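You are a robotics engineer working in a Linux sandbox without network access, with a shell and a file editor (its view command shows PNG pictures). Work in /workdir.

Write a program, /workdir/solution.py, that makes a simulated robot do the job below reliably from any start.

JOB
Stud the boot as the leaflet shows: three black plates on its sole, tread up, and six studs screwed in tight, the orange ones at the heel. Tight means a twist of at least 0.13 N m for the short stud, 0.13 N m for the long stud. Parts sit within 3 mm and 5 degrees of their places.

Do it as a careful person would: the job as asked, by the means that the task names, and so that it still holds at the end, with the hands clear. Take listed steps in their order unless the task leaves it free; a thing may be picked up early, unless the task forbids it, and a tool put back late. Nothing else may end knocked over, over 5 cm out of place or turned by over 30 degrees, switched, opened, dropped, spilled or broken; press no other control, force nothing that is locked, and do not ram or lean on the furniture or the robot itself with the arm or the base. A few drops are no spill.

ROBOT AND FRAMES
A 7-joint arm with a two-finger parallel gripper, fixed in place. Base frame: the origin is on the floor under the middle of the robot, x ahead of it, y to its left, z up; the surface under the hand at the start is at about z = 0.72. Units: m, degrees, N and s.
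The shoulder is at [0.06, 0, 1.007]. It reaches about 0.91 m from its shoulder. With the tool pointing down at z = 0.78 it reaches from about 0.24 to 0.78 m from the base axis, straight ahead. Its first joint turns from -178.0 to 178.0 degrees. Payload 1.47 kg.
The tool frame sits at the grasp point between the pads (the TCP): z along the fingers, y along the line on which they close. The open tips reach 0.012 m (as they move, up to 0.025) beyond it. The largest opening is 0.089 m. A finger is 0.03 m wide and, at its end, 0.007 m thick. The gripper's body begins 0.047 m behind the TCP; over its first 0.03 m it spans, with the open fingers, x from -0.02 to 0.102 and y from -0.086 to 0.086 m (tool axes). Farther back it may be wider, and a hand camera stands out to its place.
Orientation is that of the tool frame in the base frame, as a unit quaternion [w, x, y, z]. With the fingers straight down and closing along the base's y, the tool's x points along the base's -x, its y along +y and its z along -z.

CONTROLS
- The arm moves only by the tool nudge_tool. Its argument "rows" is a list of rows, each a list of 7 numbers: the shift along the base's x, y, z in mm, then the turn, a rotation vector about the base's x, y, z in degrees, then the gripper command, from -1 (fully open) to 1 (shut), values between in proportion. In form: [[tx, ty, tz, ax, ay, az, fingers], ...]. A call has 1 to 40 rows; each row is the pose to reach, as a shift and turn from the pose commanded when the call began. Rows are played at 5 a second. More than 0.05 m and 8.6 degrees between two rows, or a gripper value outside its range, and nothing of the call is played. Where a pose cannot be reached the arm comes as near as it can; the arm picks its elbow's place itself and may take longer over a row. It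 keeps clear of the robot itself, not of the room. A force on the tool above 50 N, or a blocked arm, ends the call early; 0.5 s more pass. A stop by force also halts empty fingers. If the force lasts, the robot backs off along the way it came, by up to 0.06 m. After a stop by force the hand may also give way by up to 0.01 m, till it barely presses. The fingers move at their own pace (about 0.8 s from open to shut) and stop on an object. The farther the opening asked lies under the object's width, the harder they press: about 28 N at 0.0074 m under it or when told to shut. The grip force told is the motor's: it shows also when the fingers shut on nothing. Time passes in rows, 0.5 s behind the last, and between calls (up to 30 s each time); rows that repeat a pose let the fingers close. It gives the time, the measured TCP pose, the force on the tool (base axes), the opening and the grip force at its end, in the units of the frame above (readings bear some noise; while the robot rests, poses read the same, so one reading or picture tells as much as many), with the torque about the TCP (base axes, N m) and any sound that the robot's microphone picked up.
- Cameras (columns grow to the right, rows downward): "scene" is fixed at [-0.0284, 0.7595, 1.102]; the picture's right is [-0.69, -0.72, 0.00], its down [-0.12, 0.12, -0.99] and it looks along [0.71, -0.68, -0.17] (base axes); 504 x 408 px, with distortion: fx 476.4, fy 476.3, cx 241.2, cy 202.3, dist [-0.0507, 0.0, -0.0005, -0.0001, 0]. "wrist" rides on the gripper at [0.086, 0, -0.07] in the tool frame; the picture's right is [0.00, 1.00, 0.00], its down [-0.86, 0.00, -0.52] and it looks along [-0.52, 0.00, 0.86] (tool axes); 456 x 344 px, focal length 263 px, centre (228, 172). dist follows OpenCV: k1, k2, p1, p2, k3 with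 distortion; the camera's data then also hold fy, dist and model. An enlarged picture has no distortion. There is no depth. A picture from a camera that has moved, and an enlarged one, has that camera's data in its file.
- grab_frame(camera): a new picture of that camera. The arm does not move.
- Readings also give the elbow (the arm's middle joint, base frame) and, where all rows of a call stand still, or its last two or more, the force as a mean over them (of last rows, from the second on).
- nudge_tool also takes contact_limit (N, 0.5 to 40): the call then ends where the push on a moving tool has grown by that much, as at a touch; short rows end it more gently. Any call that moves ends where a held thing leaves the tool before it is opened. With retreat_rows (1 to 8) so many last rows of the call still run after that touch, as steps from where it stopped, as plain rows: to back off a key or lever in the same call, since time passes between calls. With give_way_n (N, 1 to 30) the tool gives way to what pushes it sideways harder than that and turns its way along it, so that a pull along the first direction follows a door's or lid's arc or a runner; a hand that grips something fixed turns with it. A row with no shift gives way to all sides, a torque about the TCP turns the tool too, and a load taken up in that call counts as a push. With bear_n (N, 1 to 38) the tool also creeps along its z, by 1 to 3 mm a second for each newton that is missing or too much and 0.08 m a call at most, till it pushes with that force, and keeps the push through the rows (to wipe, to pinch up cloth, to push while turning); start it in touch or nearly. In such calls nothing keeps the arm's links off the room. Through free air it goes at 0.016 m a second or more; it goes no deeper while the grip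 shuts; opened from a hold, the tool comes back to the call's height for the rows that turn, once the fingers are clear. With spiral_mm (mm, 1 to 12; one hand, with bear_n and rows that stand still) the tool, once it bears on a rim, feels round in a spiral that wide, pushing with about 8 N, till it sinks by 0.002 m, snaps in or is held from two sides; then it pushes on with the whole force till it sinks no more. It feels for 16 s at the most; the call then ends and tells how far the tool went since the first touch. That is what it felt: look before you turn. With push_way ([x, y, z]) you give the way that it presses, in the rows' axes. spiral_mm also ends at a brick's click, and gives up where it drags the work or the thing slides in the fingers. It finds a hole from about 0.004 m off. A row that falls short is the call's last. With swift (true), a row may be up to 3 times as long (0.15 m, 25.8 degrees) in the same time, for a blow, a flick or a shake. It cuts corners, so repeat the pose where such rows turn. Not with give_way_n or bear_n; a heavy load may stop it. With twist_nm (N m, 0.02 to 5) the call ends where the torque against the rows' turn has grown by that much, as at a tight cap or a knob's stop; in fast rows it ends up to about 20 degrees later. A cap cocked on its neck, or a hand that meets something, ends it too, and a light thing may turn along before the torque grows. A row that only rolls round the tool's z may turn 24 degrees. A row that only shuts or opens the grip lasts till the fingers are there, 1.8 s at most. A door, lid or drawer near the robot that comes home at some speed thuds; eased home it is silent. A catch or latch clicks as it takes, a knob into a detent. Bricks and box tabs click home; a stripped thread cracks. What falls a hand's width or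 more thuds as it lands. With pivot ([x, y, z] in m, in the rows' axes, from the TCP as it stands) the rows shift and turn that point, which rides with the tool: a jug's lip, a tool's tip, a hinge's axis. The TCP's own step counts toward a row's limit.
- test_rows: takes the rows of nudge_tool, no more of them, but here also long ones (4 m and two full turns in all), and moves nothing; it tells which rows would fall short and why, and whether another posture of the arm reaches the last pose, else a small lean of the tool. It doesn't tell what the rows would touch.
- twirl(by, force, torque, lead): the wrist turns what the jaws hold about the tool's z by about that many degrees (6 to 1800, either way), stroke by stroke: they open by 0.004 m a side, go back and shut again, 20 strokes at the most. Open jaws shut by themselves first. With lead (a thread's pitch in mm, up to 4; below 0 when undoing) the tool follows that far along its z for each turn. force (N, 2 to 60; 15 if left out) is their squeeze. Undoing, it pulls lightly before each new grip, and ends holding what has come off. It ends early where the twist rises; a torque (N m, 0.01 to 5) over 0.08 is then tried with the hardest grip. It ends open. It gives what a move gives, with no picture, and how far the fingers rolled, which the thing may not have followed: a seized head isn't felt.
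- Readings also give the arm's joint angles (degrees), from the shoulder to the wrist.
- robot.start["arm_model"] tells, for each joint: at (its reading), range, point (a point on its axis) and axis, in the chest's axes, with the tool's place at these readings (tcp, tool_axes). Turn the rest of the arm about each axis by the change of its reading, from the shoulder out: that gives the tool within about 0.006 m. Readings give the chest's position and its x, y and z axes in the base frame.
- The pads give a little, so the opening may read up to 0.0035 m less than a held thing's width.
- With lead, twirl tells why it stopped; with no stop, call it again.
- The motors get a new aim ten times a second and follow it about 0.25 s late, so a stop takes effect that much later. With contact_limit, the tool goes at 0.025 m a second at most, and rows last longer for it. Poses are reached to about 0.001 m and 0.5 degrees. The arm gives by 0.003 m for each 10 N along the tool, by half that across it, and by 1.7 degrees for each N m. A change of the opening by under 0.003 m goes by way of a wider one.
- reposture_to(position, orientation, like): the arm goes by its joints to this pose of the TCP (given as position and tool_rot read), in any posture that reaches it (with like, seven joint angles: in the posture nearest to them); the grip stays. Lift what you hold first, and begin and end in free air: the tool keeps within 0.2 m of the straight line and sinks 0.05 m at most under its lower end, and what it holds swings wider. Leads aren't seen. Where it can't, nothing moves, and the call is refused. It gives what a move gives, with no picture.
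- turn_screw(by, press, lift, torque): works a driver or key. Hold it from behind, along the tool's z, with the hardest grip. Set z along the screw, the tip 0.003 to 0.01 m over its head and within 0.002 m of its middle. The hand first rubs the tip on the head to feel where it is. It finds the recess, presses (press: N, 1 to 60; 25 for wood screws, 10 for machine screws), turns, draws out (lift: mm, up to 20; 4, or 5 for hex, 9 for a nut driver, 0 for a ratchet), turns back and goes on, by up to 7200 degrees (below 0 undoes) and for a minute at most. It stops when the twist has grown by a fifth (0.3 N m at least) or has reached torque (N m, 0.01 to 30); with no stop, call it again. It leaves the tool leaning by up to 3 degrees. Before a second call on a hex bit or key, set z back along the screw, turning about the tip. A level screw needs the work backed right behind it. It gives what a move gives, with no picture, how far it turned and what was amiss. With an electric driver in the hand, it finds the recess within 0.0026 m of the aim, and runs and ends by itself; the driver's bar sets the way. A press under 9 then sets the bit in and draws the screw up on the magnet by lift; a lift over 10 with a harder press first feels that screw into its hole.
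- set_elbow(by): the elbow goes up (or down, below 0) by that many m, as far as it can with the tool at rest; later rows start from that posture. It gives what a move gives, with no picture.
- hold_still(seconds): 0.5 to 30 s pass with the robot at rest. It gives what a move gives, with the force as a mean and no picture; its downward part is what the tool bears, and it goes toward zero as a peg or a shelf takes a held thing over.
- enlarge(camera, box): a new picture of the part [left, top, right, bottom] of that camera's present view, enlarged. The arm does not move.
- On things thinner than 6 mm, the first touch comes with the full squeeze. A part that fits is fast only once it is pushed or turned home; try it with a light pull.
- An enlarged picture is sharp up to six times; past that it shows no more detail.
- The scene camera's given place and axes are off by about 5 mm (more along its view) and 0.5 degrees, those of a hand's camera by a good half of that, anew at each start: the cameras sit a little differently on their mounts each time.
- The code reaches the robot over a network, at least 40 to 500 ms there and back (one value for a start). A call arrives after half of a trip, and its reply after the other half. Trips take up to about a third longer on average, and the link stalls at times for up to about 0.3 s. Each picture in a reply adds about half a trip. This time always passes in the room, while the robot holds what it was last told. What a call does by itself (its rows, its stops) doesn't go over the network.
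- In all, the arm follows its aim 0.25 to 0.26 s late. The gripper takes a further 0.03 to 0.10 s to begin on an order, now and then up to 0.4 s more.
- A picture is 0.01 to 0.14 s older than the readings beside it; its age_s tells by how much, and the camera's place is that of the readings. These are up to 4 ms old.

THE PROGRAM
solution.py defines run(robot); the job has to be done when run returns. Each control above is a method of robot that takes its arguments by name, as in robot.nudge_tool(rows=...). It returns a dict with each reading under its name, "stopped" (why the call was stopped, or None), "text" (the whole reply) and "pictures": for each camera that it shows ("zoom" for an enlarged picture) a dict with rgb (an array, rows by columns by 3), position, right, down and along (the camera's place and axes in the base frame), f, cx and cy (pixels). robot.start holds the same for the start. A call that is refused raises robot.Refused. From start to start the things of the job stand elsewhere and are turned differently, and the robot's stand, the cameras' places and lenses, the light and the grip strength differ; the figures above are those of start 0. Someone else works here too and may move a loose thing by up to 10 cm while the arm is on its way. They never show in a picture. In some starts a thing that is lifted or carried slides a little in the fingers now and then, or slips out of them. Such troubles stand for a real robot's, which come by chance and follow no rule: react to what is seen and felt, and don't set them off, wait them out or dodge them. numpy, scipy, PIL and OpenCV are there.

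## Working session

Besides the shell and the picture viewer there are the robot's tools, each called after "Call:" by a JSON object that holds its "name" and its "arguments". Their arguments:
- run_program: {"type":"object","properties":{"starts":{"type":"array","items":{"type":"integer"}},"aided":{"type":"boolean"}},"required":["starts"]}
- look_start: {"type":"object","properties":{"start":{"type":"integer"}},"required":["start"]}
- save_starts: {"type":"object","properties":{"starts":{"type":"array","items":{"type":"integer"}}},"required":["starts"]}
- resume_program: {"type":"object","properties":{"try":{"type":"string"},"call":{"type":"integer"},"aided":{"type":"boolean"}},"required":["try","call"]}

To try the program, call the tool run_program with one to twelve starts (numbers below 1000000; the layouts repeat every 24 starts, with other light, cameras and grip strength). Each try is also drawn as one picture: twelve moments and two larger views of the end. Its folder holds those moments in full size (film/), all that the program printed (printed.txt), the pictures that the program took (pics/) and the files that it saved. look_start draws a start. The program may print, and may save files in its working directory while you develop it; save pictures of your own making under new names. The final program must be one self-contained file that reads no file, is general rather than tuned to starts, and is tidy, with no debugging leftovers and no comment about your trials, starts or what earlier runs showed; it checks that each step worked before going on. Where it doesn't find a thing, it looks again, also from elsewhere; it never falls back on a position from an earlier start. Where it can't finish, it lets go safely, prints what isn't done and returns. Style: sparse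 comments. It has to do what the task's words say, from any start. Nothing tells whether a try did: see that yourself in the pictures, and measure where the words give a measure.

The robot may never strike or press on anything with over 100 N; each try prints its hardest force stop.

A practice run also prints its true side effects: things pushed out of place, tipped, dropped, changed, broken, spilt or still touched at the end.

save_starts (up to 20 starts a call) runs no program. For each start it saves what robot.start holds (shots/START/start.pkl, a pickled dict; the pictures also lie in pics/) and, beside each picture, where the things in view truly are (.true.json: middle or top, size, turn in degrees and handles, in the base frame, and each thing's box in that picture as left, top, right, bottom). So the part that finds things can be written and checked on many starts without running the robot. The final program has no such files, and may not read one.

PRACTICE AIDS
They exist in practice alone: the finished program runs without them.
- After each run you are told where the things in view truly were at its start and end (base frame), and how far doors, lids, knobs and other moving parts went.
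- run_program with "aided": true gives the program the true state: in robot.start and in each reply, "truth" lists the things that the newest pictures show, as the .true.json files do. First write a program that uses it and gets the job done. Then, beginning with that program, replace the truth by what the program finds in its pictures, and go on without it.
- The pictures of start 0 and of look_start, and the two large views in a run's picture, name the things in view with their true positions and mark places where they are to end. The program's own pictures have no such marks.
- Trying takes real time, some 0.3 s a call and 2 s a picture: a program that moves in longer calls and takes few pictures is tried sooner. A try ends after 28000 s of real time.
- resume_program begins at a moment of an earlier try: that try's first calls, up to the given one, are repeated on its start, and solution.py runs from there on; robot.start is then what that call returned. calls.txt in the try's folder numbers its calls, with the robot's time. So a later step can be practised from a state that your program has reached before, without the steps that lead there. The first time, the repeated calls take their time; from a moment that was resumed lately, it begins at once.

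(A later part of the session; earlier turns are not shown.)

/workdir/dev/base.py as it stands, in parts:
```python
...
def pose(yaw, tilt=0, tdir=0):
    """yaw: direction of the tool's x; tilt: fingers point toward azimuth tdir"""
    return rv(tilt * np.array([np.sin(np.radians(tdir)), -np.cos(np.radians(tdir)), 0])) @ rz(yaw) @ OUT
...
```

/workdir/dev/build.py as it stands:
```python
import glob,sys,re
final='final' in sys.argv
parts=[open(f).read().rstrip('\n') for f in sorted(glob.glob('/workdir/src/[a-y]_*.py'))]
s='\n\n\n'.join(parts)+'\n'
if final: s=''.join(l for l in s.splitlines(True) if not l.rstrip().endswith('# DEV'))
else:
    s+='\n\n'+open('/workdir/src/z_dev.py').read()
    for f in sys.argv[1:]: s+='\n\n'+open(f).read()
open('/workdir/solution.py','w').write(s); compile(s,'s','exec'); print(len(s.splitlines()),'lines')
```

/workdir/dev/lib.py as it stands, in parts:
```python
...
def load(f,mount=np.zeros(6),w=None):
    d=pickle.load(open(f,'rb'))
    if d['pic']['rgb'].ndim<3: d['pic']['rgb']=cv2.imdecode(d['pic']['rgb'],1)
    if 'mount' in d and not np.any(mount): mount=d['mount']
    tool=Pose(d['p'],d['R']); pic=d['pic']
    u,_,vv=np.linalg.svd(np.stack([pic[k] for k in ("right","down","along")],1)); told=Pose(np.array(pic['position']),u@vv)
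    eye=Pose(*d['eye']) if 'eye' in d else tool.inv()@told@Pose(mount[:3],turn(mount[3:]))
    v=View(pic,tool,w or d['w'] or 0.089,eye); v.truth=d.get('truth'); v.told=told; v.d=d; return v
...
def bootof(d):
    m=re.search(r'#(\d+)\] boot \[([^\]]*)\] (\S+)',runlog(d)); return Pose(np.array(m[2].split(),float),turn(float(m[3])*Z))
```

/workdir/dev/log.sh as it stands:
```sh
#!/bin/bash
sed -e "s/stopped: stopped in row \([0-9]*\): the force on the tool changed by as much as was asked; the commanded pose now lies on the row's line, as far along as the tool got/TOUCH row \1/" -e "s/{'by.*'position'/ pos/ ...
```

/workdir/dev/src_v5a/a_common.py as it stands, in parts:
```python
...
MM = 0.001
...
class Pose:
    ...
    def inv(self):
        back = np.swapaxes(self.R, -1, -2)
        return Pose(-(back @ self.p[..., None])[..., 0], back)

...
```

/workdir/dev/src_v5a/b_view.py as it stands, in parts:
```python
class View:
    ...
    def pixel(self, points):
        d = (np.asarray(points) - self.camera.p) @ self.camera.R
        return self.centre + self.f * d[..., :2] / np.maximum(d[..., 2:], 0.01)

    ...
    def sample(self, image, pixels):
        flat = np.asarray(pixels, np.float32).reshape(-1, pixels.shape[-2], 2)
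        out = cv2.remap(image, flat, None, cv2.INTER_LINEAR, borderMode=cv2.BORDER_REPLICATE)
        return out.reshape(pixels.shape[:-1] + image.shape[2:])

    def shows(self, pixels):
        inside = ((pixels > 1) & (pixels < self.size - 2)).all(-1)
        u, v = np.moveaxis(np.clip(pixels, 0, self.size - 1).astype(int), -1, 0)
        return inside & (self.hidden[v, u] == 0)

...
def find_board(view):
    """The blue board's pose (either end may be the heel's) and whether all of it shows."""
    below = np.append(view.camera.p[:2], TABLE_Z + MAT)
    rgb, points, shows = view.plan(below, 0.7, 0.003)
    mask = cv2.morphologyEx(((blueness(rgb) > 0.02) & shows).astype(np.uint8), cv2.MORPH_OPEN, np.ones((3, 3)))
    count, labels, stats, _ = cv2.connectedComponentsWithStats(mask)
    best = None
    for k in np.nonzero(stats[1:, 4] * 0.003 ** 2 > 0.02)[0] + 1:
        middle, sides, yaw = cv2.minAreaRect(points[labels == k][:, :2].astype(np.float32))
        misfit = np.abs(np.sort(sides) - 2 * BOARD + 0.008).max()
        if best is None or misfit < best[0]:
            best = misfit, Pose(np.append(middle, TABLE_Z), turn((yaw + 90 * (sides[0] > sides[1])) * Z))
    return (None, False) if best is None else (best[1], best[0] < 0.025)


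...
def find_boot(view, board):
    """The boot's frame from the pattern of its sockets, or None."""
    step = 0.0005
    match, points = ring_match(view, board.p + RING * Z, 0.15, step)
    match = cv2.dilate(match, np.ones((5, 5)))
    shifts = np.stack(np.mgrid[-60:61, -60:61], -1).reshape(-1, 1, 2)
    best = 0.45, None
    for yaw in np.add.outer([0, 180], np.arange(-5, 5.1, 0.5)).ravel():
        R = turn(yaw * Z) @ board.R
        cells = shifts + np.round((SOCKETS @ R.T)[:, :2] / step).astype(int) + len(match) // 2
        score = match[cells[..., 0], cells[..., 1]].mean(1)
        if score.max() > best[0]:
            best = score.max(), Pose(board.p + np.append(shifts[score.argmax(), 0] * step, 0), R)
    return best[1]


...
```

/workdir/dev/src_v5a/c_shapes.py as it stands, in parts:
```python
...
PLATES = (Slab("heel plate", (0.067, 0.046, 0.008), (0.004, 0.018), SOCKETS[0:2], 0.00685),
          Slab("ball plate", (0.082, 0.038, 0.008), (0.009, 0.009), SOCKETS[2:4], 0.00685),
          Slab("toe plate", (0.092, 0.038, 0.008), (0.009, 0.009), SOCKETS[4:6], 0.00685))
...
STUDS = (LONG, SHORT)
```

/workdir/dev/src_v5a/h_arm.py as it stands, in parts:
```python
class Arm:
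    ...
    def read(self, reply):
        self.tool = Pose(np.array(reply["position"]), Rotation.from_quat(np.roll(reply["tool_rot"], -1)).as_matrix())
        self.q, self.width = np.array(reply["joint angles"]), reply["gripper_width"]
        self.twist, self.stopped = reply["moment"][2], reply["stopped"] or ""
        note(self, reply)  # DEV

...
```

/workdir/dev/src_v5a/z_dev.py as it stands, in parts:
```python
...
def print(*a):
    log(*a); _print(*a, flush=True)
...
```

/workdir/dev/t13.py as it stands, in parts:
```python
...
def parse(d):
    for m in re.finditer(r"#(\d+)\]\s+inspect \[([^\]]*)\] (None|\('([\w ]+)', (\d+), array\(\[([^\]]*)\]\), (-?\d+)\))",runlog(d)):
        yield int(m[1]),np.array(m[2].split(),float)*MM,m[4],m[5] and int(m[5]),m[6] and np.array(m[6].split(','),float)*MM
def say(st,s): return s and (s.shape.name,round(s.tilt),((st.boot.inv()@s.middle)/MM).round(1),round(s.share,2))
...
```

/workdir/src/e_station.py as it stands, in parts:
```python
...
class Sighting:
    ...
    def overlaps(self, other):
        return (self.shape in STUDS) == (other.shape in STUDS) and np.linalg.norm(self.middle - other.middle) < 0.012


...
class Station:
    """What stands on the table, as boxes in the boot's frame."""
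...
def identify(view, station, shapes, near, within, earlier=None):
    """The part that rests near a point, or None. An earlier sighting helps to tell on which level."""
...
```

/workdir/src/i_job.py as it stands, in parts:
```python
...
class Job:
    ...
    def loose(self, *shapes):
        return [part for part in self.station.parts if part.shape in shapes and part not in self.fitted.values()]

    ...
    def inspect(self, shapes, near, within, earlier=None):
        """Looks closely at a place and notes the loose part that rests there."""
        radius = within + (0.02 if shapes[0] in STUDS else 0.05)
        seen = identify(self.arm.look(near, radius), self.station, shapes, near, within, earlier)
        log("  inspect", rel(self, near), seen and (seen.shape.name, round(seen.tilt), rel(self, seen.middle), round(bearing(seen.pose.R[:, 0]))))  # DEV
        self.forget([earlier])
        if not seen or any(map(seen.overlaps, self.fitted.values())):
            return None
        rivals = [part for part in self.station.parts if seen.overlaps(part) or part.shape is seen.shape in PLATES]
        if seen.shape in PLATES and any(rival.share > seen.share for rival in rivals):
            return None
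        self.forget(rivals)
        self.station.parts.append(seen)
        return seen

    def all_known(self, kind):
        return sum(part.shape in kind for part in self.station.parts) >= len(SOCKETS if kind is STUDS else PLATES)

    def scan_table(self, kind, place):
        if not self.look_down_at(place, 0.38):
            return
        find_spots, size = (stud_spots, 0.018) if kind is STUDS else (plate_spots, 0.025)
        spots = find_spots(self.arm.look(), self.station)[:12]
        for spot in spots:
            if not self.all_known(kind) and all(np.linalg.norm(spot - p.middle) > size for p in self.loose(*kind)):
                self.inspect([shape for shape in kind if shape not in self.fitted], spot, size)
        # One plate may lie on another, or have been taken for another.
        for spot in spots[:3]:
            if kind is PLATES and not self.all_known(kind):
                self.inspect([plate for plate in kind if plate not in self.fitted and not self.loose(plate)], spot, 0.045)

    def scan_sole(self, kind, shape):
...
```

Call:
{"name": "run_program", "arguments": {"starts": [25,27,28,30,32,35,38,40,41,42,44,45], "aided": true}}

```text
start 25: the program ran to its end; ended at 957 s after 506 calls; force stops 0; side effects: none; picture: runs/023_start25/film.png
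truly, at the start (base frame, m): toe plate middle [0.53, 0.36, 0.746], turned -2.0 degrees; heel plate middle [0.61, 0.365, 0.746], turned 3.0 degrees; ball plate middle [0.69, 0.358, 0.746], turned 0.0 degrees; short stud middle [0.473, -0.068, 0.742], turned 13.0 degrees; short stud middle [0.606, -0.053, 0.739], turned 79.0 degrees; short stud middle [0.616, -0.234, 0.728], turned 173.0 degrees; short stud middle [0.713, -0.109, 0.742], turned 102.0 degrees; long stud middle [0.527, -0.208, 0.745], turned 87.0 degrees; long stud middle [0.717, -0.075, 0.745], turned 64.0 degrees; boot on its last middle [0.605, 0.12, 0.818], turned -90.0 degrees
truly, at the end (base frame, m): toe plate middle [0.603, 0.051, 0.902], turned -90.0 degrees; heel plate middle [0.605, 0.222, 0.902], turned -90.0 degrees; ball plate middle [0.605, 0.102, 0.902], turned 90.0 degrees; short stud middle [0.581, 0.102, 0.914], turned -130.0 degrees; short stud middle [0.606, -0.049, 0.74], turned 81.0 degrees; short stud middle [0.575, 0.052, 0.914], turned -45.0 degrees; short stud middle [0.629, 0.102, 0.914], turned -41.0 degrees; long stud middle [0.639, -0.04, 0.74], turned 13.0 degrees; long stud middle [0.584, 0.222, 0.917], turned -119.0 degrees; boot on its last middle [0.605, 0.12, 0.818], turned -90.0 degrees; boot stud work board middle [0.605, 0.12, 0.731], turned -90.0 degrees
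Trouble: the long stud slipped out
Trouble: no long stud can be gripped
Trouble: no long stud can be gripped
Trouble: no long stud can be gripped
Trouble: no long stud can be gripped
Trouble: the short stud slipped out
Trouble: the short stud slipped out
Trouble: the short stud slipped out
Trouble: no short stud can be gripped
Trouble: no short stud can be gripped
Trouble: no short stud can be gripped
Trouble: no short stud can be gripped
Done: heel plate.
Done: ball plate.
Done: toe plate.
Done: stud 1 of the heel plate, 1.00 N m.
Not done: stud 2 of the heel plate.
Done: stud 1 of the ball plate, 1.00 N m.
Done: stud 2 of the ball plate, 1.00 N m.
Done: stud 1 of the toe plate, 1.00 N m.
Not done: stud 2 of the toe plate.

start 27: the program ran to its end; ended at 1211 s after 569 calls; force stops 0; side effects: none; picture: runs/023_start27/film.png
truly, at the start (base frame, m): toe plate middle [0.53, 0.46, 0.746], turned -2.0 degrees; heel plate middle [0.61, 0.465, 0.746], turned 3.0 degrees; ball plate middle [0.69, 0.458, 0.746], turned 0.0 degrees; short stud middle [0.473, 0.091, 0.742], turned 53.0 degrees; short stud middle [0.64, 0.046, 0.742], turned -57.0 degrees; short stud middle [0.617, -0.052, 0.748], turned -56.0 degrees; short stud middle [0.679, -0.052, 0.748], turned -39.0 degrees; long stud middle [0.501, -0.043, 0.745], turned -83.0 degrees; long stud middle [0.711, 0.063, 0.745], turned 38.0 degrees; boot on its last middle [0.605, 0.22, 0.818], turned -90.0 degrees
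truly, at the end (base frame, m): toe plate middle [0.603, 0.152, 0.902], turned 90.0 degrees; heel plate middle [0.605, 0.322, 0.902], turned -90.0 degrees; ball plate middle [0.605, 0.202, 0.902], turned -90.0 degrees; short stud middle [0.629, 0.202, 0.914], turned -63.0 degrees; short stud middle [0.575, 0.152, 0.914], turned -155.0 degrees; short stud middle [0.581, 0.202, 0.914], turned 119.0 degrees; short stud middle [0.631, 0.152, 0.914], turned 23.0 degrees; long stud middle [0.627, 0.323, 0.917], turned -83.0 degrees; long stud middle [0.584, 0.323, 0.917], turned -171.0 degrees; boot on its last middle [0.605, 0.22, 0.818], turned -90.0 degrees; boot stud work board middle [0.605, 0.22, 0.731], turned -90.0 degrees
Trouble: the long stud slipped out
Trouble: the long stud slipped out
Trouble: the short stud slipped out
Trouble: the short stud slipped out
Trouble: the short stud slipped out
Trouble: the short stud slipped out
Done: heel plate.
Done: ball plate.
Done: toe plate.
Done: stud 1 of the heel plate, 1.00 N m.
Done: stud 2 of the heel plate, 1.00 N m.
Done: stud 1 of the ball plate, 1.00 N m.
Done: stud 2 of the ball plate, 1.00 N m.
Done: stud 1 of the toe plate, 1.00 N m.
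Done: stud 2 of the toe plate, 1.00 N m.

start 28: the program crashed; ended at 3658 s after 1042 calls; force stops 0; side effects: none; picture: runs/023_start28/film.png
truly, at the start (base frame, m): toe plate middle [0.53, 0.26, 0.746], turned -2.0 degrees; heel plate middle [0.61, 0.265, 0.746], turned 3.0 degrees; ball plate middle [0.69, 0.258, 0.746], turned 0.0 degrees; short stud middle [0.569, -0.154, 0.739], turned -98.0 degrees; short stud middle [0.628, -0.159, 0.742], turned 56.0 degrees; short stud middle [0.617, -0.252, 0.748], turned -56.0 degrees; short stud middle [0.669, -0.292, 0.742], turned 28.0 degrees; long stud middle [0.576, -0.311, 0.745], turned -45.0 degrees; long stud middle [0.772, -0.223, 0.729], turned 172.0 degrees; boot on its last middle [0.605, 0.02, 0.818], turned -90.0 degrees; boot stud work board middle [0.605, 0.02, 0.731], turned -90.0 degrees
truly, at the end (base frame, m): toe plate middle [0.602, -0.048, 0.902], turned -90.0 degrees; heel plate middle [0.604, 0.123, 0.902], turned -90.0 degrees; ball plate middle [0.605, 0.002, 0.902], turned -90.0 degrees; short stud middle [0.629, 0.002, 0.914], turned -170.0 degrees; short stud middle [0.575, -0.048, 0.914], turned 125.0 degrees; short stud middle [0.609, -0.013, 0.754], turned 30.0 degrees; short stud middle [0.581, 0.002, 0.914], turned -140.0 degrees; long stud middle [0.583, 0.123, 0.917], turned -68.0 degrees; long stud middle [0.626, 0.123, 0.917], turned -99.0 degrees; boot on its last middle [0.605, 0.02, 0.818], turned -90.0 degrees; boot stud work board middle [0.605, 0.02, 0.731], turned -90.0 degrees
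Trouble: the long stud slipped out
Trouble: the long stud slipped out
Trouble: the fingers did not close on the long stud
Trouble: the short stud slipped out
Trouble: the short stud slipped out
Trouble: no short stud can be gripped
Trouble: no short stud can be gripped
Trouble: the short stud slipped out
Trouble: no short stud can be gripped
Trouble: no short stud can be gripped
dev time cap

start 30: the program ran to its end; ended at 1648 s after 863 calls; force stops 0; side effects: none; picture: runs/023_start30/film.png
truly, at the start (base frame, m): toe plate middle [0.53, 0.26, 0.746], turned -2.0 degrees; heel plate middle [0.61, 0.265, 0.746], turned 3.0 degrees; ball plate middle [0.69, 0.258, 0.746], turned 0.0 degrees; short stud middle [0.519, -0.179, 0.739], turned 79.0 degrees; short stud middle [0.594, -0.16, 0.742], turned 161.0 degrees; short stud middle [0.582, -0.337, 0.728], turned -69.0 degrees; short stud middle [0.708, -0.263, 0.742], turned -3.0 degrees; long stud middle [0.517, -0.313, 0.745], turned -96.0 degrees; long stud middle [0.769, -0.214, 0.729], turned 84.0 degrees
truly, at the end (base frame, m): toe plate middle [0.603, -0.049, 0.902], turned -90.0 degrees; heel plate middle [0.604, 0.122, 0.902], turned -90.0 degrees; ball plate middle [0.605, 0.002, 0.902], turned -90.0 degrees; short stud middle [0.631, -0.048, 0.914], turned -51.0 degrees; short stud middle [0.581, 0.002, 0.914], turned 71.0 degrees; short stud middle [0.575, -0.049, 0.914], turned -115.0 degrees; short stud middle [0.629, 0.002, 0.914], turned -50.0 degrees; long stud middle [0.582, 0.122, 0.917], turned 112.0 degrees; long stud middle [0.625, 0.123, 0.917], turned 81.0 degrees; boot on its last middle [0.604, 0.02, 0.818], turned -90.0 degrees; boot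 stud work board middle [0.605, 0.02, 0.731], turned -90.0 degrees
Trouble: the long stud slipped out
Trouble: the long stud slipped out
Trouble: the short stud slipped out
Trouble: the short stud slipped out
Trouble: the short stud slipped out
Trouble: the short stud slipped out
Done: heel plate.
Done: ball plate.
Done: toe plate.
Done: stud 1 of the heel plate, 1.00 N m.
Done: stud 2 of the heel plate, 1.00 N m.
Done: stud 1 of the ball plate, 1.00 N m.
Done: stud 2 of the ball plate, 1.00 N m.
Done: stud 1 of the toe plate, 1.00 N m.
Done: stud 2 of the toe plate, 1.00 N m.

start 32: the program ran to its end; ended at 1441 s after 679 calls; force stops 0; side effects: none; picture: runs/023_start32/film.png
truly, at the start (base frame, m): toe plate middle [0.53, 0.36, 0.746], turned -2.0 degrees; heel plate middle [0.61, 0.365, 0.746], turned 3.0 degrees; ball plate middle [0.69, 0.358, 0.746], turned 0.0 degrees; short stud middle [0.512, -0.071, 0.742], turned -45.0 degrees; short stud middle [0.608, -0.049, 0.742], turned -37.0 degrees; short stud middle [0.602, -0.229, 0.729], turned 44.0 degrees; short stud middle [0.655, -0.253, 0.729], turned 65.0 degrees; long stud middle [0.518, -0.206, 0.745], turned -1.0 degrees; long stud middle [0.735, -0.115, 0.745], turned -82.0 degrees
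truly, at the end (base frame, m): toe plate middle [0.603, 0.052, 0.902], turned -90.0 degrees; heel plate middle [0.605, 0.222, 0.902], turned -90.0 degrees; ball plate middle [0.605, 0.102, 0.902], turned -90.0 degrees; short stud middle [0.631, 0.052, 0.914], turned -105.0 degrees; short stud middle [0.581, 0.102, 0.914], turned -130.0 degrees; short stud middle [0.575, 0.052, 0.914], turned -45.0 degrees; short stud middle [0.629, 0.102, 0.914], turned -41.0 degrees; long stud middle [0.626, 0.222, 0.917], turned -31.0 degrees; long stud middle [0.583, 0.222, 0.917], turned 121.0 degrees; boot on its last middle [0.605, 0.12, 0.818], turned -90.0 degrees; boot stud work board middle [0.605, 0.12, 0.731], turned -90.0 degrees
Trouble: the long stud slipped out
Trouble: the long stud slipped out
Trouble: the short stud slipped out
Trouble: the short stud slipped out
Trouble: the short stud slipped out
Trouble: the short stud slipped out
Done: heel plate.
Done: ball plate.
Done: toe plate.
Done: stud 1 of the heel plate, 1.00 N m.
Done: stud 2 of the heel plate, 1.00 N m.
Done: stud 1 of the ball plate, 1.00 N m.
Done: stud 2 of the ball plate, 1.00 N m.
Done: stud 1 of the toe plate, 1.00 N m.
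Done: stud 2 of the toe plate, 1.00 N m.

start 35: the program ran to its end; ended at 1399 s after 708 calls; force stops 0; side effects: none; picture: runs/023_start35/film.png
truly, at the start (base frame, m): toe plate middle [0.58, 0.21, 0.746], turned -2.0 degrees; heel plate middle [0.66, 0.215, 0.746], turned 3.0 degrees; ball plate middle [0.74, 0.208, 0.746], turned 0.0 degrees; short stud middle [0.568, -0.243, 0.739], turned 89.0 degrees; short stud middle [0.628, -0.202, 0.742], turned -5.0 degrees; short stud middle [0.635, -0.341, 0.742], turned 62.0 degrees; short stud middle [0.702, -0.386, 0.731], turned -122.0 degrees; long stud middle [0.555, -0.386, 0.734], turned -101.0 degrees; long stud middle [0.716, -0.21, 0.745], turned -15.0 degrees
truly, at the end (base frame, m): toe plate middle [0.653, -0.098, 0.902], turned -90.0 degrees; heel plate middle [0.655, 0.072, 0.902], turned -90.0 degrees; ball plate middle [0.655, -0.048, 0.902], turned -90.0 degrees; short stud middle [0.679, -0.048, 0.914], turned -174.0 degrees; short stud middle [0.631, -0.048, 0.914], turned 6.0 degrees; short stud middle [0.625, -0.098, 0.914], turned 63.0 degrees; short stud middle [0.681, -0.098, 0.914], turned 122.0 degrees; long stud middle [0.634, 0.073, 0.917], turned -164.0 degrees; long stud middle [0.677, 0.073, 0.917], turned 136.0 degrees; boot on its last middle [0.655, -0.03, 0.818], turned -90.0 degrees; boot stud work board middle [0.655, -0.03, 0.731], turned -90.0 degrees
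Trouble: the long stud slipped out
Trouble: the long stud slipped out
Trouble: the short stud slipped out
Trouble: the short stud slipped out
Trouble: the fingers did not close on the short stud
Trouble: the short stud slipped out
Trouble: the short stud slipped out
Done: heel plate.
Done: ball plate.
Done: toe plate.
Done: stud 1 of the heel plate, 1.00 N m.
Done: stud 2 of the heel plate, 1.00 N m.
Done: stud 1 of the ball plate, 1.00 N m.
Done: stud 2 of the ball plate, 1.00 N m.
Done: stud 1 of the toe plate, 1.00 N m.
Done: stud 2 of the toe plate, 1.00 N m.

start 38: the program ran to its end; ended at 2160 s after 880 calls; force stops 0; side effects: none; picture: runs/023_start38/film.png
truly, at the start (base frame, m): toe plate middle [0.53, 0.46, 0.746], turned -2.0 degrees; heel plate middle [0.61, 0.466, 0.746], turned 3.0 degrees; ball plate middle [0.69, 0.458, 0.746], turned 0.0 degrees; short stud middle [0.522, 0.002, 0.742], turned -94.0 degrees; short stud middle [0.647, 0.047, 0.739], turned 169.0 degrees; short stud middle [0.632, -0.155, 0.731], turned 89.0 degrees; short stud middle [0.739, -0.112, 0.742], turned 129.0 degrees; long stud middle [0.562, -0.139, 0.734], turned -139.0 degrees; long stud middle [0.732, 0.012, 0.745], turned -113.0 degrees; boot on its last middle [0.605, 0.22, 0.818], turned -90.0 degrees; boot stud work board middle [0.605, 0.22, 0.731], turned -90.0 degrees
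truly, at the end (base frame, m): toe plate middle [0.602, 0.151, 0.902], turned 90.0 degrees; heel plate middle [0.605, 0.322, 0.902], turned -90.0 degrees; ball plate middle [0.605, 0.202, 0.902], turned -90.0 degrees; short stud middle [0.581, 0.202, 0.914], turned 119.0 degrees; short stud middle [0.63, 0.152, 0.914], turned -97.0 degrees; short stud middle [0.629, 0.202, 0.914], turned -92.0 degrees; short stud middle [0.574, 0.152, 0.914], turned 25.0 degrees; long stud middle [0.627, 0.322, 0.917], turned -83.0 degrees; long stud middle [0.584, 0.322, 0.917], turned 129.0 degrees; boot on its last middle [0.605, 0.22, 0.818], turned -90.0 degrees; boot stud work board middle [0.605, 0.22, 0.731], turned -90.0 degrees
Trouble: the long stud slipped out
Trouble: the long stud slipped out
Trouble: the short stud slipped out
Trouble: the short stud slipped out
Trouble: the short stud slipped out
Trouble: the short stud slipped out
Trouble: the short stud slipped out
Trouble: the short stud slipped out
Done: heel plate.
Done: ball plate.
Done: toe plate.
Done: stud 1 of the heel plate, 1.00 N m.
Done: stud 2 of the heel plate, 1.00 N m.
Done: stud 1 of the ball plate, 1.00 N m.
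Done: stud 2 of the ball plate, 1.00 N m.
Done: stud 1 of the toe plate, 1.00 N m.
Done: stud 2 of the toe plate, 1.00 N m.

start 40: the program ran to its end; ended at 1424 s after 689 calls; force stops 0; side effects: none; picture: runs/023_start40/film.png
truly, at the start (base frame, m): toe plate middle [0.53, 0.46, 0.746], turned -2.0 degrees; heel plate middle [0.61, 0.465, 0.746], turned 3.0 degrees; ball plate middle [0.69, 0.458, 0.746], turned 0.0 degrees; short stud middle [0.519, -0.005, 0.742], turned 17.0 degrees; short stud middle [0.621, 0.039, 0.742], turned 156.0 degrees; short stud middle [0.638, -0.09, 0.739], turned 161.0 degrees; short stud middle [0.749, -0.119, 0.742], turned 117.0 degrees; long stud middle [0.549, -0.096, 0.74], turned -165.0 degrees; long stud middle [0.778, 0.049, 0.729], turned 153.0 degrees
truly, at the end (base frame, m): toe plate middle [0.603, 0.152, 0.902], turned 90.0 degrees; heel plate middle [0.605, 0.323, 0.902], turned -90.0 degrees; ball plate middle [0.605, 0.202, 0.902], turned -90.0 degrees; short stud middle [0.581, 0.202, 0.914], turned -121.0 degrees; short stud middle [0.574, 0.152, 0.914], turned 145.0 degrees; short stud middle [0.629, 0.202, 0.914], turned -92.0 degrees; short stud middle [0.63, 0.152, 0.914], turned -157.0 degrees; long stud middle [0.584, 0.322, 0.917], turned 39.0 degrees; long stud middle [0.627, 0.322, 0.917], turned -23.0 degrees; boot on its last middle [0.605, 0.22, 0.818], turned -90.0 degrees; boot stud work board middle [0.605, 0.22, 0.731], turned -90.0 degrees
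Trouble: the long stud slipped out
Trouble: the long stud slipped out
Trouble: the short stud slipped out
Trouble: the short stud slipped out
Trouble: the short stud slipped out
Trouble: the short stud slipped out
Done: heel plate.
Done: ball plate.
Done: toe plate.
Done: stud 1 of the heel plate, 1.00 N m.
Done: stud 2 of the heel plate, 1.00 N m.
Done: stud 1 of the ball plate, 1.00 N m.
Done: stud 2 of the ball plate, 1.00 N m.
Done: stud 1 of the toe plate, 1.00 N m.
Done: stud 2 of the toe plate, 1.00 N m.

start 41: the program ran to its end; ended at 2522 s after 830 calls; force stops 0; side effects: none; picture: runs/023_start41/film.png
truly, at the start (base frame, m): toe plate middle [0.53, 0.26, 0.746], turned -2.0 degrees; heel plate middle [0.61, 0.265, 0.746], turned 3.0 degrees; ball plate middle [0.69, 0.258, 0.746], turned 0.0 degrees; short stud middle [0.577, -0.154, 0.739], turned -11.0 degrees; short stud middle [0.617, -0.19, 0.748], turned -73.0 degrees; short stud middle [0.617, -0.252, 0.748], turned -56.0 degrees; short stud middle [0.721, -0.269, 0.742], turned -69.0 degrees; long stud middle [0.57, -0.284, 0.745], turned 35.0 degrees; long stud middle [0.747, -0.11, 0.745], turned -64.0 degrees; boot on its last middle [0.605, 0.02, 0.818], turned -90.0 degrees
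truly, at the end (base frame, m): toe plate middle [0.602, -0.049, 0.902], turned -90.0 degrees; heel plate middle [0.604, 0.122, 0.902], turned -90.0 degrees; ball plate middle [0.604, 0.001, 0.902], turned -90.0 degrees; short stud middle [0.63, -0.049, 0.914], turned 66.0 degrees; short stud middle [0.574, -0.049, 0.915], turned 5.0 degrees; short stud middle [0.58, 0.002, 0.915], turned 100.0 degrees; short stud middle [0.628, 0.002, 0.914], turned 10.0 degrees; long stud middle [0.582, 0.122, 0.917], turned -69.0 degrees; long stud middle [0.679, 0.072, 0.74], turned -101.0 degrees; boot on its last middle [0.604, 0.02, 0.818], turned -90.0 degrees; boot stud work board middle [0.605, 0.02, 0.731], turned -90.0 degrees
Trouble: the long stud slipped out
Trouble: no long stud can be gripped
Trouble: no long stud can be gripped
Trouble: no long stud can be gripped
Trouble: no long stud can be gripped
Trouble: the short stud slipped out
Trouble: the short stud slipped out
Trouble: the short stud slipped out
Trouble: the short stud slipped out
Done: heel plate.
Done: ball plate.
Done: toe plate.
Done: stud 1 of the heel plate, 1.00 N m.
Not done: stud 2 of the heel plate.
Done: stud 1 of the ball plate, 1.00 N m.
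Done: stud 2 of the ball plate, 1.00 N m.
Done: stud 1 of the toe plate, 1.00 N m.
Done: stud 2 of the toe plate, 1.00 N m.

start 42: the program ran to its end; ended at 1670 s after 668 calls; force stops 0; side effects: none; picture: runs/023_start42/film.png
truly, at the start (base frame, m): toe plate middle [0.53, 0.46, 0.746], turned -2.0 degrees; heel plate middle [0.61, 0.465, 0.746], turned 3.0 degrees; ball plate middle [0.69, 0.458, 0.746], turned 0.0 degrees; short stud middle [0.506, 0.002, 0.742], turned 72.0 degrees; short stud middle [0.616, 0.047, 0.739], turned 99.0 degrees; short stud middle [0.604, -0.146, 0.731], turned -78.0 degrees; short stud middle [0.731, -0.104, 0.742], turned -74.0 degrees; long stud middle [0.551, -0.161, 0.734], turned 168.0 degrees; long stud middle [0.682, 0.039, 0.745], turned 156.0 degrees; boot on its last middle [0.605, 0.22, 0.818], turned -90.0 degrees
truly, at the end (base frame, m): toe plate middle [0.603, 0.151, 0.902], turned 90.0 degrees; heel plate middle [0.605, 0.322, 0.902], turned -90.0 degrees; ball plate middle [0.605, 0.202, 0.902], turned -90.0 degrees; short stud middle [0.629, 0.202, 0.914], turned -62.0 degrees; short stud middle [0.575, 0.151, 0.914], turned -5.0 degrees; short stud middle [0.581, 0.202, 0.914], turned 119.0 degrees; short stud middle [0.631, 0.152, 0.914], turned 24.0 degrees; long stud middle [0.626, 0.322, 0.917], turned 97.0 degrees; long stud middle [0.583, 0.322, 0.917], turned 99.0 degrees; boot on its last middle [0.605, 0.22, 0.818], turned -90.0 degrees; boot stud work board middle [0.605, 0.22, 0.731], turned -90.0 degrees
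Trouble: the long stud slipped out
Trouble: the long stud slipped out
Trouble: the short stud slipped out
Trouble: the short stud slipped out
Trouble: the short stud slipped out
Trouble: the short stud slipped out
Done: heel plate.
Done: ball plate.
Done: toe plate.
Done: stud 1 of the heel plate, 1.00 N m.
Done: stud 2 of the heel plate, 1.00 N m.
Done: stud 1 of the ball plate, 1.00 N m.
Done: stud 2 of the ball plate, 1.00 N m.
Done: stud 1 of the toe plate, 1.00 N m.
Done: stud 2 of the toe plate, 1.00 N m.

start 44: the program ran to its end; ended at 2613 s after 850 calls; force stops 0; side effects: none; picture: runs/023_start44/film.png
truly, at the start (base frame, m): toe plate middle [0.53, 0.26, 0.746], turned -2.0 degrees; heel plate middle [0.61, 0.265, 0.746], turned 3.0 degrees; ball plate middle [0.69, 0.258, 0.746], turned 0.0 degrees; short stud middle [0.48, -0.206, 0.742], turned 159.0 degrees; short stud middle [0.576, -0.152, 0.739], turned 179.0 degrees; short stud middle [0.588, -0.316, 0.742], turned -58.0 degrees; short stud middle [0.719, -0.227, 0.742], turned 148.0 degrees; long stud middle [0.516, -0.33, 0.734], turned 92.0 degrees; long stud middle [0.692, -0.156, 0.745], turned -54.0 degrees; boot on its last middle [0.605, 0.02, 0.818], turned -90.0 degrees
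truly, at the end (base frame, m): toe plate middle [0.603, -0.048, 0.902], turned -90.0 degrees; heel plate middle [0.605, 0.122, 0.902], turned -90.0 degrees; ball plate middle [0.605, 0.002, 0.902], turned -90.0 degrees; short stud middle [0.629, 0.002, 0.914], turned 40.0 degrees; short stud middle [0.574, -0.048, 0.914], turned -175.0 degrees; short stud middle [0.608, -0.125, 0.74], turned -133.0 degrees; short stud middle [0.581, 0.002, 0.914], turned -20.0 degrees; long stud middle [0.583, 0.122, 0.917], turned 81.0 degrees; long stud middle [0.76, 0.035, 0.729], turned -167.0 degrees; boot on its last middle [0.605, 0.02, 0.818], turned -90.0 degrees; boot stud work board middle [0.605, 0.02, 0.731], turned -90.0 degrees
Trouble: the long stud slipped out
Trouble: the long stud slipped out
Trouble: no long stud can be gripped
Trouble: no long stud can be gripped
Trouble: no long stud can be gripped
Trouble: the short stud slipped out
Trouble: the short stud slipped out
Trouble: the short stud slipped out
Trouble: no short stud can be gripped
Trouble: no short stud can be gripped
Trouble: no short stud can be gripped
Trouble: no short stud can be gripped
Done: heel plate.
Done: ball plate.
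Done: toe plate.
Done: stud 1 of the heel plate, 1.00 N m.
Not done: stud 2 of the heel plate.
Done: stud 1 of the ball plate, 1.00 N m.
Done: stud 2 of the ball plate, 1.00 N m.
Done: stud 1 of the toe plate, 1.00 N m.
Not done: stud 2 of the toe plate.

start 45: the program ran to its end; ended at 3353 s after 935 calls; force stops 0; side effects: none; picture: runs/023_start45/film.png
truly, at the start (base frame, m): toe plate middle [0.53, 0.26, 0.746], turned -2.0 degrees; heel plate middle [0.61, 0.265, 0.746], turned 3.0 degrees; ball plate middle [0.69, 0.258, 0.746], turned 0.0 degrees; short stud middle [0.448, -0.219, 0.731], turned 43.0 degrees; short stud middle [0.617, -0.19, 0.748], turned -73.0 degrees; short stud middle [0.623, -0.281, 0.742], turned -20.0 degrees; short stud middle [0.649, -0.349, 0.731], turned 89.0 degrees; long stud middle [0.555, -0.309, 0.745], turned 4.0 degrees; long stud middle [0.679, -0.19, 0.75], turned -5.0 degrees
truly, at the end (base frame, m): toe plate middle [0.603, -0.048, 0.902], turned -90.0 degrees; heel plate middle [0.605, 0.122, 0.902], turned -90.0 degrees; ball plate middle [0.605, 0.002, 0.902], turned -90.0 degrees; short stud middle [0.629, 0.002, 0.914], turned -139.0 degrees; short stud middle [0.581, 0.002, 0.914], turned 100.0 degrees; short stud middle [0.575, -0.049, 0.914], turned -114.0 degrees; short stud middle [0.99, -0.591, 0.724], turned -13.0 degrees; long stud middle [0.626, 0.122, 0.917], turned -69.0 degrees; long stud middle [0.583, 0.122, 0.917], turned -128.0 degrees; boot on its last middle [0.605, 0.02, 0.818], turned -90.0 degrees; boot stud work board middle [0.605, 0.02, 0.731], turned -90.0 degrees
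Trouble: the long stud slipped out
Trouble: the long stud slipped out
Trouble: the short stud slipped out
Trouble: the short stud slipped out
Trouble: the short stud slipped out
Trouble: no short stud can be gripped
Trouble: no short stud can be gripped
Trouble: no short stud was found
Trouble: no short stud was found
Done: heel plate.
Done: ball plate.
Done: toe plate.
Done: stud 1 of the heel plate, 1.00 N m.
Done: stud 2 of the heel plate, 1.00 N m.
Done: stud 1 of the ball plate, 1.00 N m.
Done: stud 2 of the ball plate, 1.00 N m.
Done: stud 1 of the toe plate, 1.00 N m.
Not done: stud 2 of the toe plate.
```

```bash
cd /workdir; for d in runs/023_start*; do echo "== $d $(grep -c DROP $d/log.txt) drops"; bash dev/log.sh $d | grep -E "RESULT [0-9] False|shove" -B0 | cut -c1-150 | head -8; done; for s in 25 28 41 44 45; do echo "== $s"; bash dev/log.sh runs/023_start$s | grep -E "DROP|RESULT [0-9]" | cut -c1-130; done
```

```text
== runs/023_start25 4 drops
[ 390 #51] shove long stud t109 [ 28.8 -179.2 20.5] [ 10.4 -196.3 55.2] [ 48.5 -174.3 55.2] 45 [ -22. 49. -0. 74. 34. 88. -138.]
--
[ 418 #52] shove long stud t103 [ 28.9 -172.9 19.5] [ 11.7 -194.2 54.5] [ 42.8 -163.1 54.5] 45 [ -22. 34. -1. 101. 51. 65. -129.]
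--
[ 489 #71] RESULT 1 False 16 103
--
[ 949 #119] RESULT 5 False 16 30
== runs/023_start27 6 drops
== runs/023_start28 5 drops
== runs/023_start30 6 drops
[ 482 #70] shove long stud t103 [ 107.1 -201.9 19.5] [ 108. -226.3 46.6] [ 119.5 -183.8 46.6] 15 [-18. 42. -0. 88. 1. 36. -4.]
== runs/023_start32 6 drops
== runs/023_start35 6 drops
== runs/023_start38 6 drops
== runs/023_start40 6 drops
== runs/023_start41 5 drops
[ 1130 #171] RESULT 1 False 16 623
== runs/023_start42 6 drops
== runs/023_start44 5 drops
[ 893 #134] RESULT 1 False 14 523
--
[ 2540 #379] RESULT 5 False 16 573
== runs/023_start45 5 drops
[ 3302 #482] RESULT 5 False 18 1817
== 25
[ 242 #36] DROP long stud 0.35 from [ 0. -204. 202.] to [([28, -179, 21], 112, -4.0)]
[ 386 #51] RESULT 0 True 4 198
[ 489 #71] RESULT 1 False 16 103
[ 536 #73] DROP short stud 0.0 from [-131. -187. 93.] to [([-131, -187, 22], 0, 19.0)]
[ 631 #83] RESULT 2 True 3 142
[ 667 #85] DROP short stud 0.51 from [ 47. -229. 93.] to [([37, -229, 34], 0, 89.0)]
[ 762 #96] RESULT 3 True 3 130
[ 797 #98] DROP short stud 0.0 from [ 8. -367. 77.] to [([-26, -352, 8], 90, 18.0)]
[ 919 #110] RESULT 4 True 4 158
[ 949 #119] RESULT 5 False 16 30
== 28
[ 264 #36] DROP long stud 0.12 from [ -5. -290. 133.] to [([-3, -289, 36], 0, -49.0)]
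[ 552 #73] RESULT 0 True 3 345
[ 594 #75] DROP long stud 0.03 from [ 155. -248. 85.] to [([128, -220, 19], 102, 44.0)]
[ 826 #100] RESULT 1 True 7 274
[ 884 #102] DROP short stud 0.52 from [ 28. -163. 253.] to [([15, -179, 18], 90, -93.0), ([4, -33, 33], 90, 30.0)]
[ 1180 #142] RESULT 2 True 3 355
[ 1227 #144] DROP short stud 0.07 from [ -4. -181. 94.] to [([0, -135, 21], 180, -81.0)]
[ 1658 #192] RESULT 3 True 5 478
[ 2186 #270] DROP short stud 0.5 from [-110. -257. 113.] to [([-136, -257, 18], 90, -94.0)]
[ 2550 #315] RESULT 4 True 12 892
== 41
[ 254 #36] DROP long stud 0.76 from [ 68. 58. 253.] to [([74, 52, 20], 99, -99.0)]
[ 507 #71] RESULT 0 True 4 319
[ 1130 #171] RESULT 1 False 16 623
[ 1179 #173] DROP short stud 0.13 from [ 11. -225. 156.] to [([10, -227, 34], 0, -65.0)]
[ 1515 #215] RESULT 2 True 4 385
[ 1562 #217] DROP short stud 0.95 from [ 24. -38. 248.] to [([24, -52, 196], 113, 12.0)]
[ 1806 #249] RESULT 3 True 3 292
[ 1852 #252] DROP short stud 0.04 from [ 21. -75. 257.] to [([25, -67, 194], 92, -47.0)]
[ 2121 #287] RESULT 4 True 4 314
[ 2162 #289] DROP short stud 0.95 from [-198. -315. 73.] to [([-157, -292, 8], 90, -86.0)]
[ 2511 #333] RESULT 5 True 4 390
== 44
[ 230 #36] DROP long stud 0.02 from [ 97. -184. 96.] to [([175, -74, 8], 90, 165.0)]
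[ 371 #51] RESULT 0 True 4 202
[ 413 #53] DROP long stud 0.0 from [172. -82. 79.] to [([155, 15, 9], 103, -167.0)]
[ 893 #134] RESULT 1 False 14 523
[ 938 #136] DROP short stud 0.65 from [ -91. -144. 252.] to [([-91, -82, 20], 45, 123.0)]
[ 1226 #175] RESULT 2 True 3 333
[ 1265 #177] DROP short stud 0.53 from [ 40. -199. 256.] to [([3, -145, 20], 111, -133.0)]
[ 1570 #221] RESULT 3 True 4 344
[ 1605 #223] DROP short stud 0.39 from [ -88. -226. 90.] to [([-116, -209, 19], 90, -24.0)]
[ 1967 #270] RESULT 4 True 5 397
[ 2540 #379] RESULT 5 False 16 573
== 45
[ 278 #36] DROP long stud 0.04 from [ -40. -315. 111.] to [([-39, -316, 25], 0, 2.0)]
[ 388 #47] RESULT 0 True 3 170
[ 430 #49] DROP long stud 0.51 from [ 46. -134. 256.] to [([89, -165, 19], 90, 127.0)]
[ 587 #63] RESULT 1 True 4 199
[ 633 #65] DROP short stud 0.14 from [ 12. -225. 158.] to [([15, -226, 34], 0, -69.0)]
[ 734 #74] RESULT 2 True 3 147
[ 784 #76] DROP short stud 0.47 from [ 94. -246. 236.] to [([386, -611, 4], 13, -13.0)]
[ 1119 #119] RESULT 3 True 4 385
[ 1159 #121] DROP short stud 0.14 from [ 15. -302. 92.] to [([12, -288, 34], 0, -15.0)]
[ 1485 #160] RESULT 4 True 3 366
[ 3302 #482] RESULT 5 False 18 1817
```

```bash
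cd /workdir
python3 - <<'EOF'
p='src/i_job.py'; s=open(p).read()
s=s.replace('''        rivals = [part for part in self.station.parts if seen.overlaps(part) or part.shape is seen.shape in PLATES]
        if seen.shape in PLATES and any(rival.share > seen.share for rival in rivals):
            return None
''','''        rivals = list(filter(seen.overlaps, self.station.parts))
        if seen.shape in PLATES:
            rivals += self.loose(seen.shape)
            if any(rival.share > seen.share for rival in rivals):
                return None
''')
s=s.replace('''            if kind is PLATES and not self.all_known(kind):
                self.inspect([plate for plate in kind if plate not in self.fitted and not self.loose(plate)], spot, 0.045)
''','''            missing = [plate for plate in PLATES if plate not in self.fitted and not self.loose(plate)]
            if kind is PLATES and missing:
                self.inspect(missing, spot, 0.045)
''')
open(p,'w').write(s)
EOF
cat > /tmp/s5.py <<'EOF'
__name__='x'; exec(open('/workdir/dev/t13.py').read())
__name__='__main__'; from multiprocessing import Pool
def one(d):
    st=Station(bootof(d)); out=[]
    for n,near,name,tilt,mid in parse(d):
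        if not name: continue
        v=load(f'{d}/v{n:03d}.pkl'); kind=PLATES if 'plate' in name else STUDS
        if kind is STUDS and n%3: continue
        sh=[s for s in kind if s.name==name][0]; s=identify(v,st,kind,st.boot@near,0.025 if kind is PLATES else 0.018)
        ok=s and s.shape is sh and abs(s.tilt-tilt)<6 and np.linalg.norm(st.boot.inv()@s.middle-mid)<0.002
        dark=None
        if s and kind is PLATES:
            px=v.pixel(s.pose@(sh.hull[sh.hull[:,2]>0]*[.6,.6,.9])); rgb=v.sample(v.rgb,px)[v.shows(px)]
            dark=np.percentile(rgb.max(1),40)/np.percentile(v.rgb[::8,::8].max(2),80)
        out.append((bool(ok),d[14:],n,name,tilt,(mid/MM).round(1),say(st,s),dark))
    return out
with Pool(2) as p: R=sum(p.map(one,sorted(glob.glob('/workdir/runs/01[89]_start*')+glob.glob('/workdir/runs/015_start*')),1),[])
print(len(R),'replayed;',sum(not r[0] for r in R),'differ; plates',sum('plate' in r[3] for r in R),'darkness max',np.sort([r[7] for r in R if r[7]])[-5:])
for r in R:
    if not r[0]: print(r[1:])
EOF
OMP_NUM_THREADS=1 timeout 570 python3 /tmp/s5.py
```

```text
486 replayed; 4 differ; plates 262 darkness max [0.4297 0.4322 0.4326 0.436  0.4375]
('015_start42', 36, 'long stud', 180, array([ -53.9, -381. ,   13.8]), ('long stud', 0, array([ -53.4, -382.7,   13.9]), 0.71), None)
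('015_start42', 75, 'long stud', 0, array([-21.4, 103.7, 190.9]), ('long stud', 13, array([-21.4, 101.9, 199.1]), 0.62), None)
('018_start56', 13, 'heel plate', 0, array([  5. , 244.5,  25. ]), ('heel plate', 0, array([  4.4, 244.5,  27. ]), 0.92), 0.3785397)
('018_start58', 13, 'toe plate', 0, array([-74.1, 240.1,  27. ]), ('toe plate', 0, array([-74.1, 240.1,  25. ]), 0.92), 0.33532086)
```

```bash
cd /workdir; python3 dev/build.py final; awk 'length>120 {print FNR": "length}' solution.py; grep -n -E "DEV|log\(|dump\(|note\(|trace\(|open\(|pickle|truth" solution.py | grep -v "np.log"; python3 - <<'EOF'
import ast,re,builtins
src=open('/workdir/solution.py').read(); t=ast.parse(src)
defs=set()
for n in ast.walk(t):
    if isinstance(n,(ast.FunctionDef,ast.ClassDef)): defs.add(n.name)
    if isinstance(n,(ast.Import,ast.ImportFrom)): defs|={(a.asname or a.name) for a in n.names}
    if isinstance(n,ast.Name) and isinstance(n.ctx,ast.Store): defs.add(n.id)
    if isinstance(n,ast.Attribute) and isinstance(n.ctx,ast.Store): defs.add(n.attr)
    if isinstance(n,ast.arg): defs.add(n.arg)
    if isinstance(n,ast.ExceptHandler) and n.name: defs.add(n.name)
print('used once:',[d for d in sorted(defs) if len(re.findall(r'\b'+d+r'\b',src))<2])
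print('undefined:',sorted({n.id for n in ast.walk(t) if isinstance(n,ast.Name) and isinstance(n.ctx,ast.Load)}-defs-set(dir(builtins))))
for f in ast.walk(t):
    if isinstance(f,ast.FunctionDef):
        st={n.id for n in ast.walk(f) if isinstance(n,ast.Name) and isinstance(n.ctx,ast.Store)}|{a.arg for a in f.args.args}
        ld={n.id for n in ast.walk(f) if isinstance(n,ast.Name) and isinstance(n.ctx,ast.Load)}
        if st-ld-{'_','self'}: print(f.name,st-ld-{'_','self'})
EOF
grep -n "#" solution.py
```

```text
1763 lines
used once: ['__getitem__', '__matmul__', 'run']
undefined: []
find_board {'count'}
find_boot {'points'}
edges {'eye'}
17:# The workstation in the boot's frame: y toward the heel, z up from the table.
515:        # A stud is too small to show its distance: a clear shift is a slide downward, a slight one is sideways.
1251:# Views of the sockets: yaw, lean, distance, and the slope at which the camera sees them.
1264:    # Getting about
1337:    # Finding things
1411:        # One plate may lie on another, or have been taken for another.
1441:    # Taking and carrying
1571:    # Putting down
1587:    # The steps
1634:        # Fingertips that brush the plate's tread feel like a tight stud, so they are kept well above it.
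```

```bash
cd /workdir; sed -i 's/    count, labels, stats, _ = cv2.connectedComponentsWithStats/    _, labels, stats, _ = cv2.connectedComponentsWithStats/; s/    match, points = ring_match(view, board.p + RING/    match, _ = ring_match(view, board.p + RING/' src/b_view.py; python3 dev/build.py final; python3 -c "
import runpy; runpy.run_path('/workdir/solution.py')"; cp solution.py dev/solution_v5_final.py; rm -rf dev/src_v5a; cp -r src dev/src_v5
```

```text
1763 lines
```

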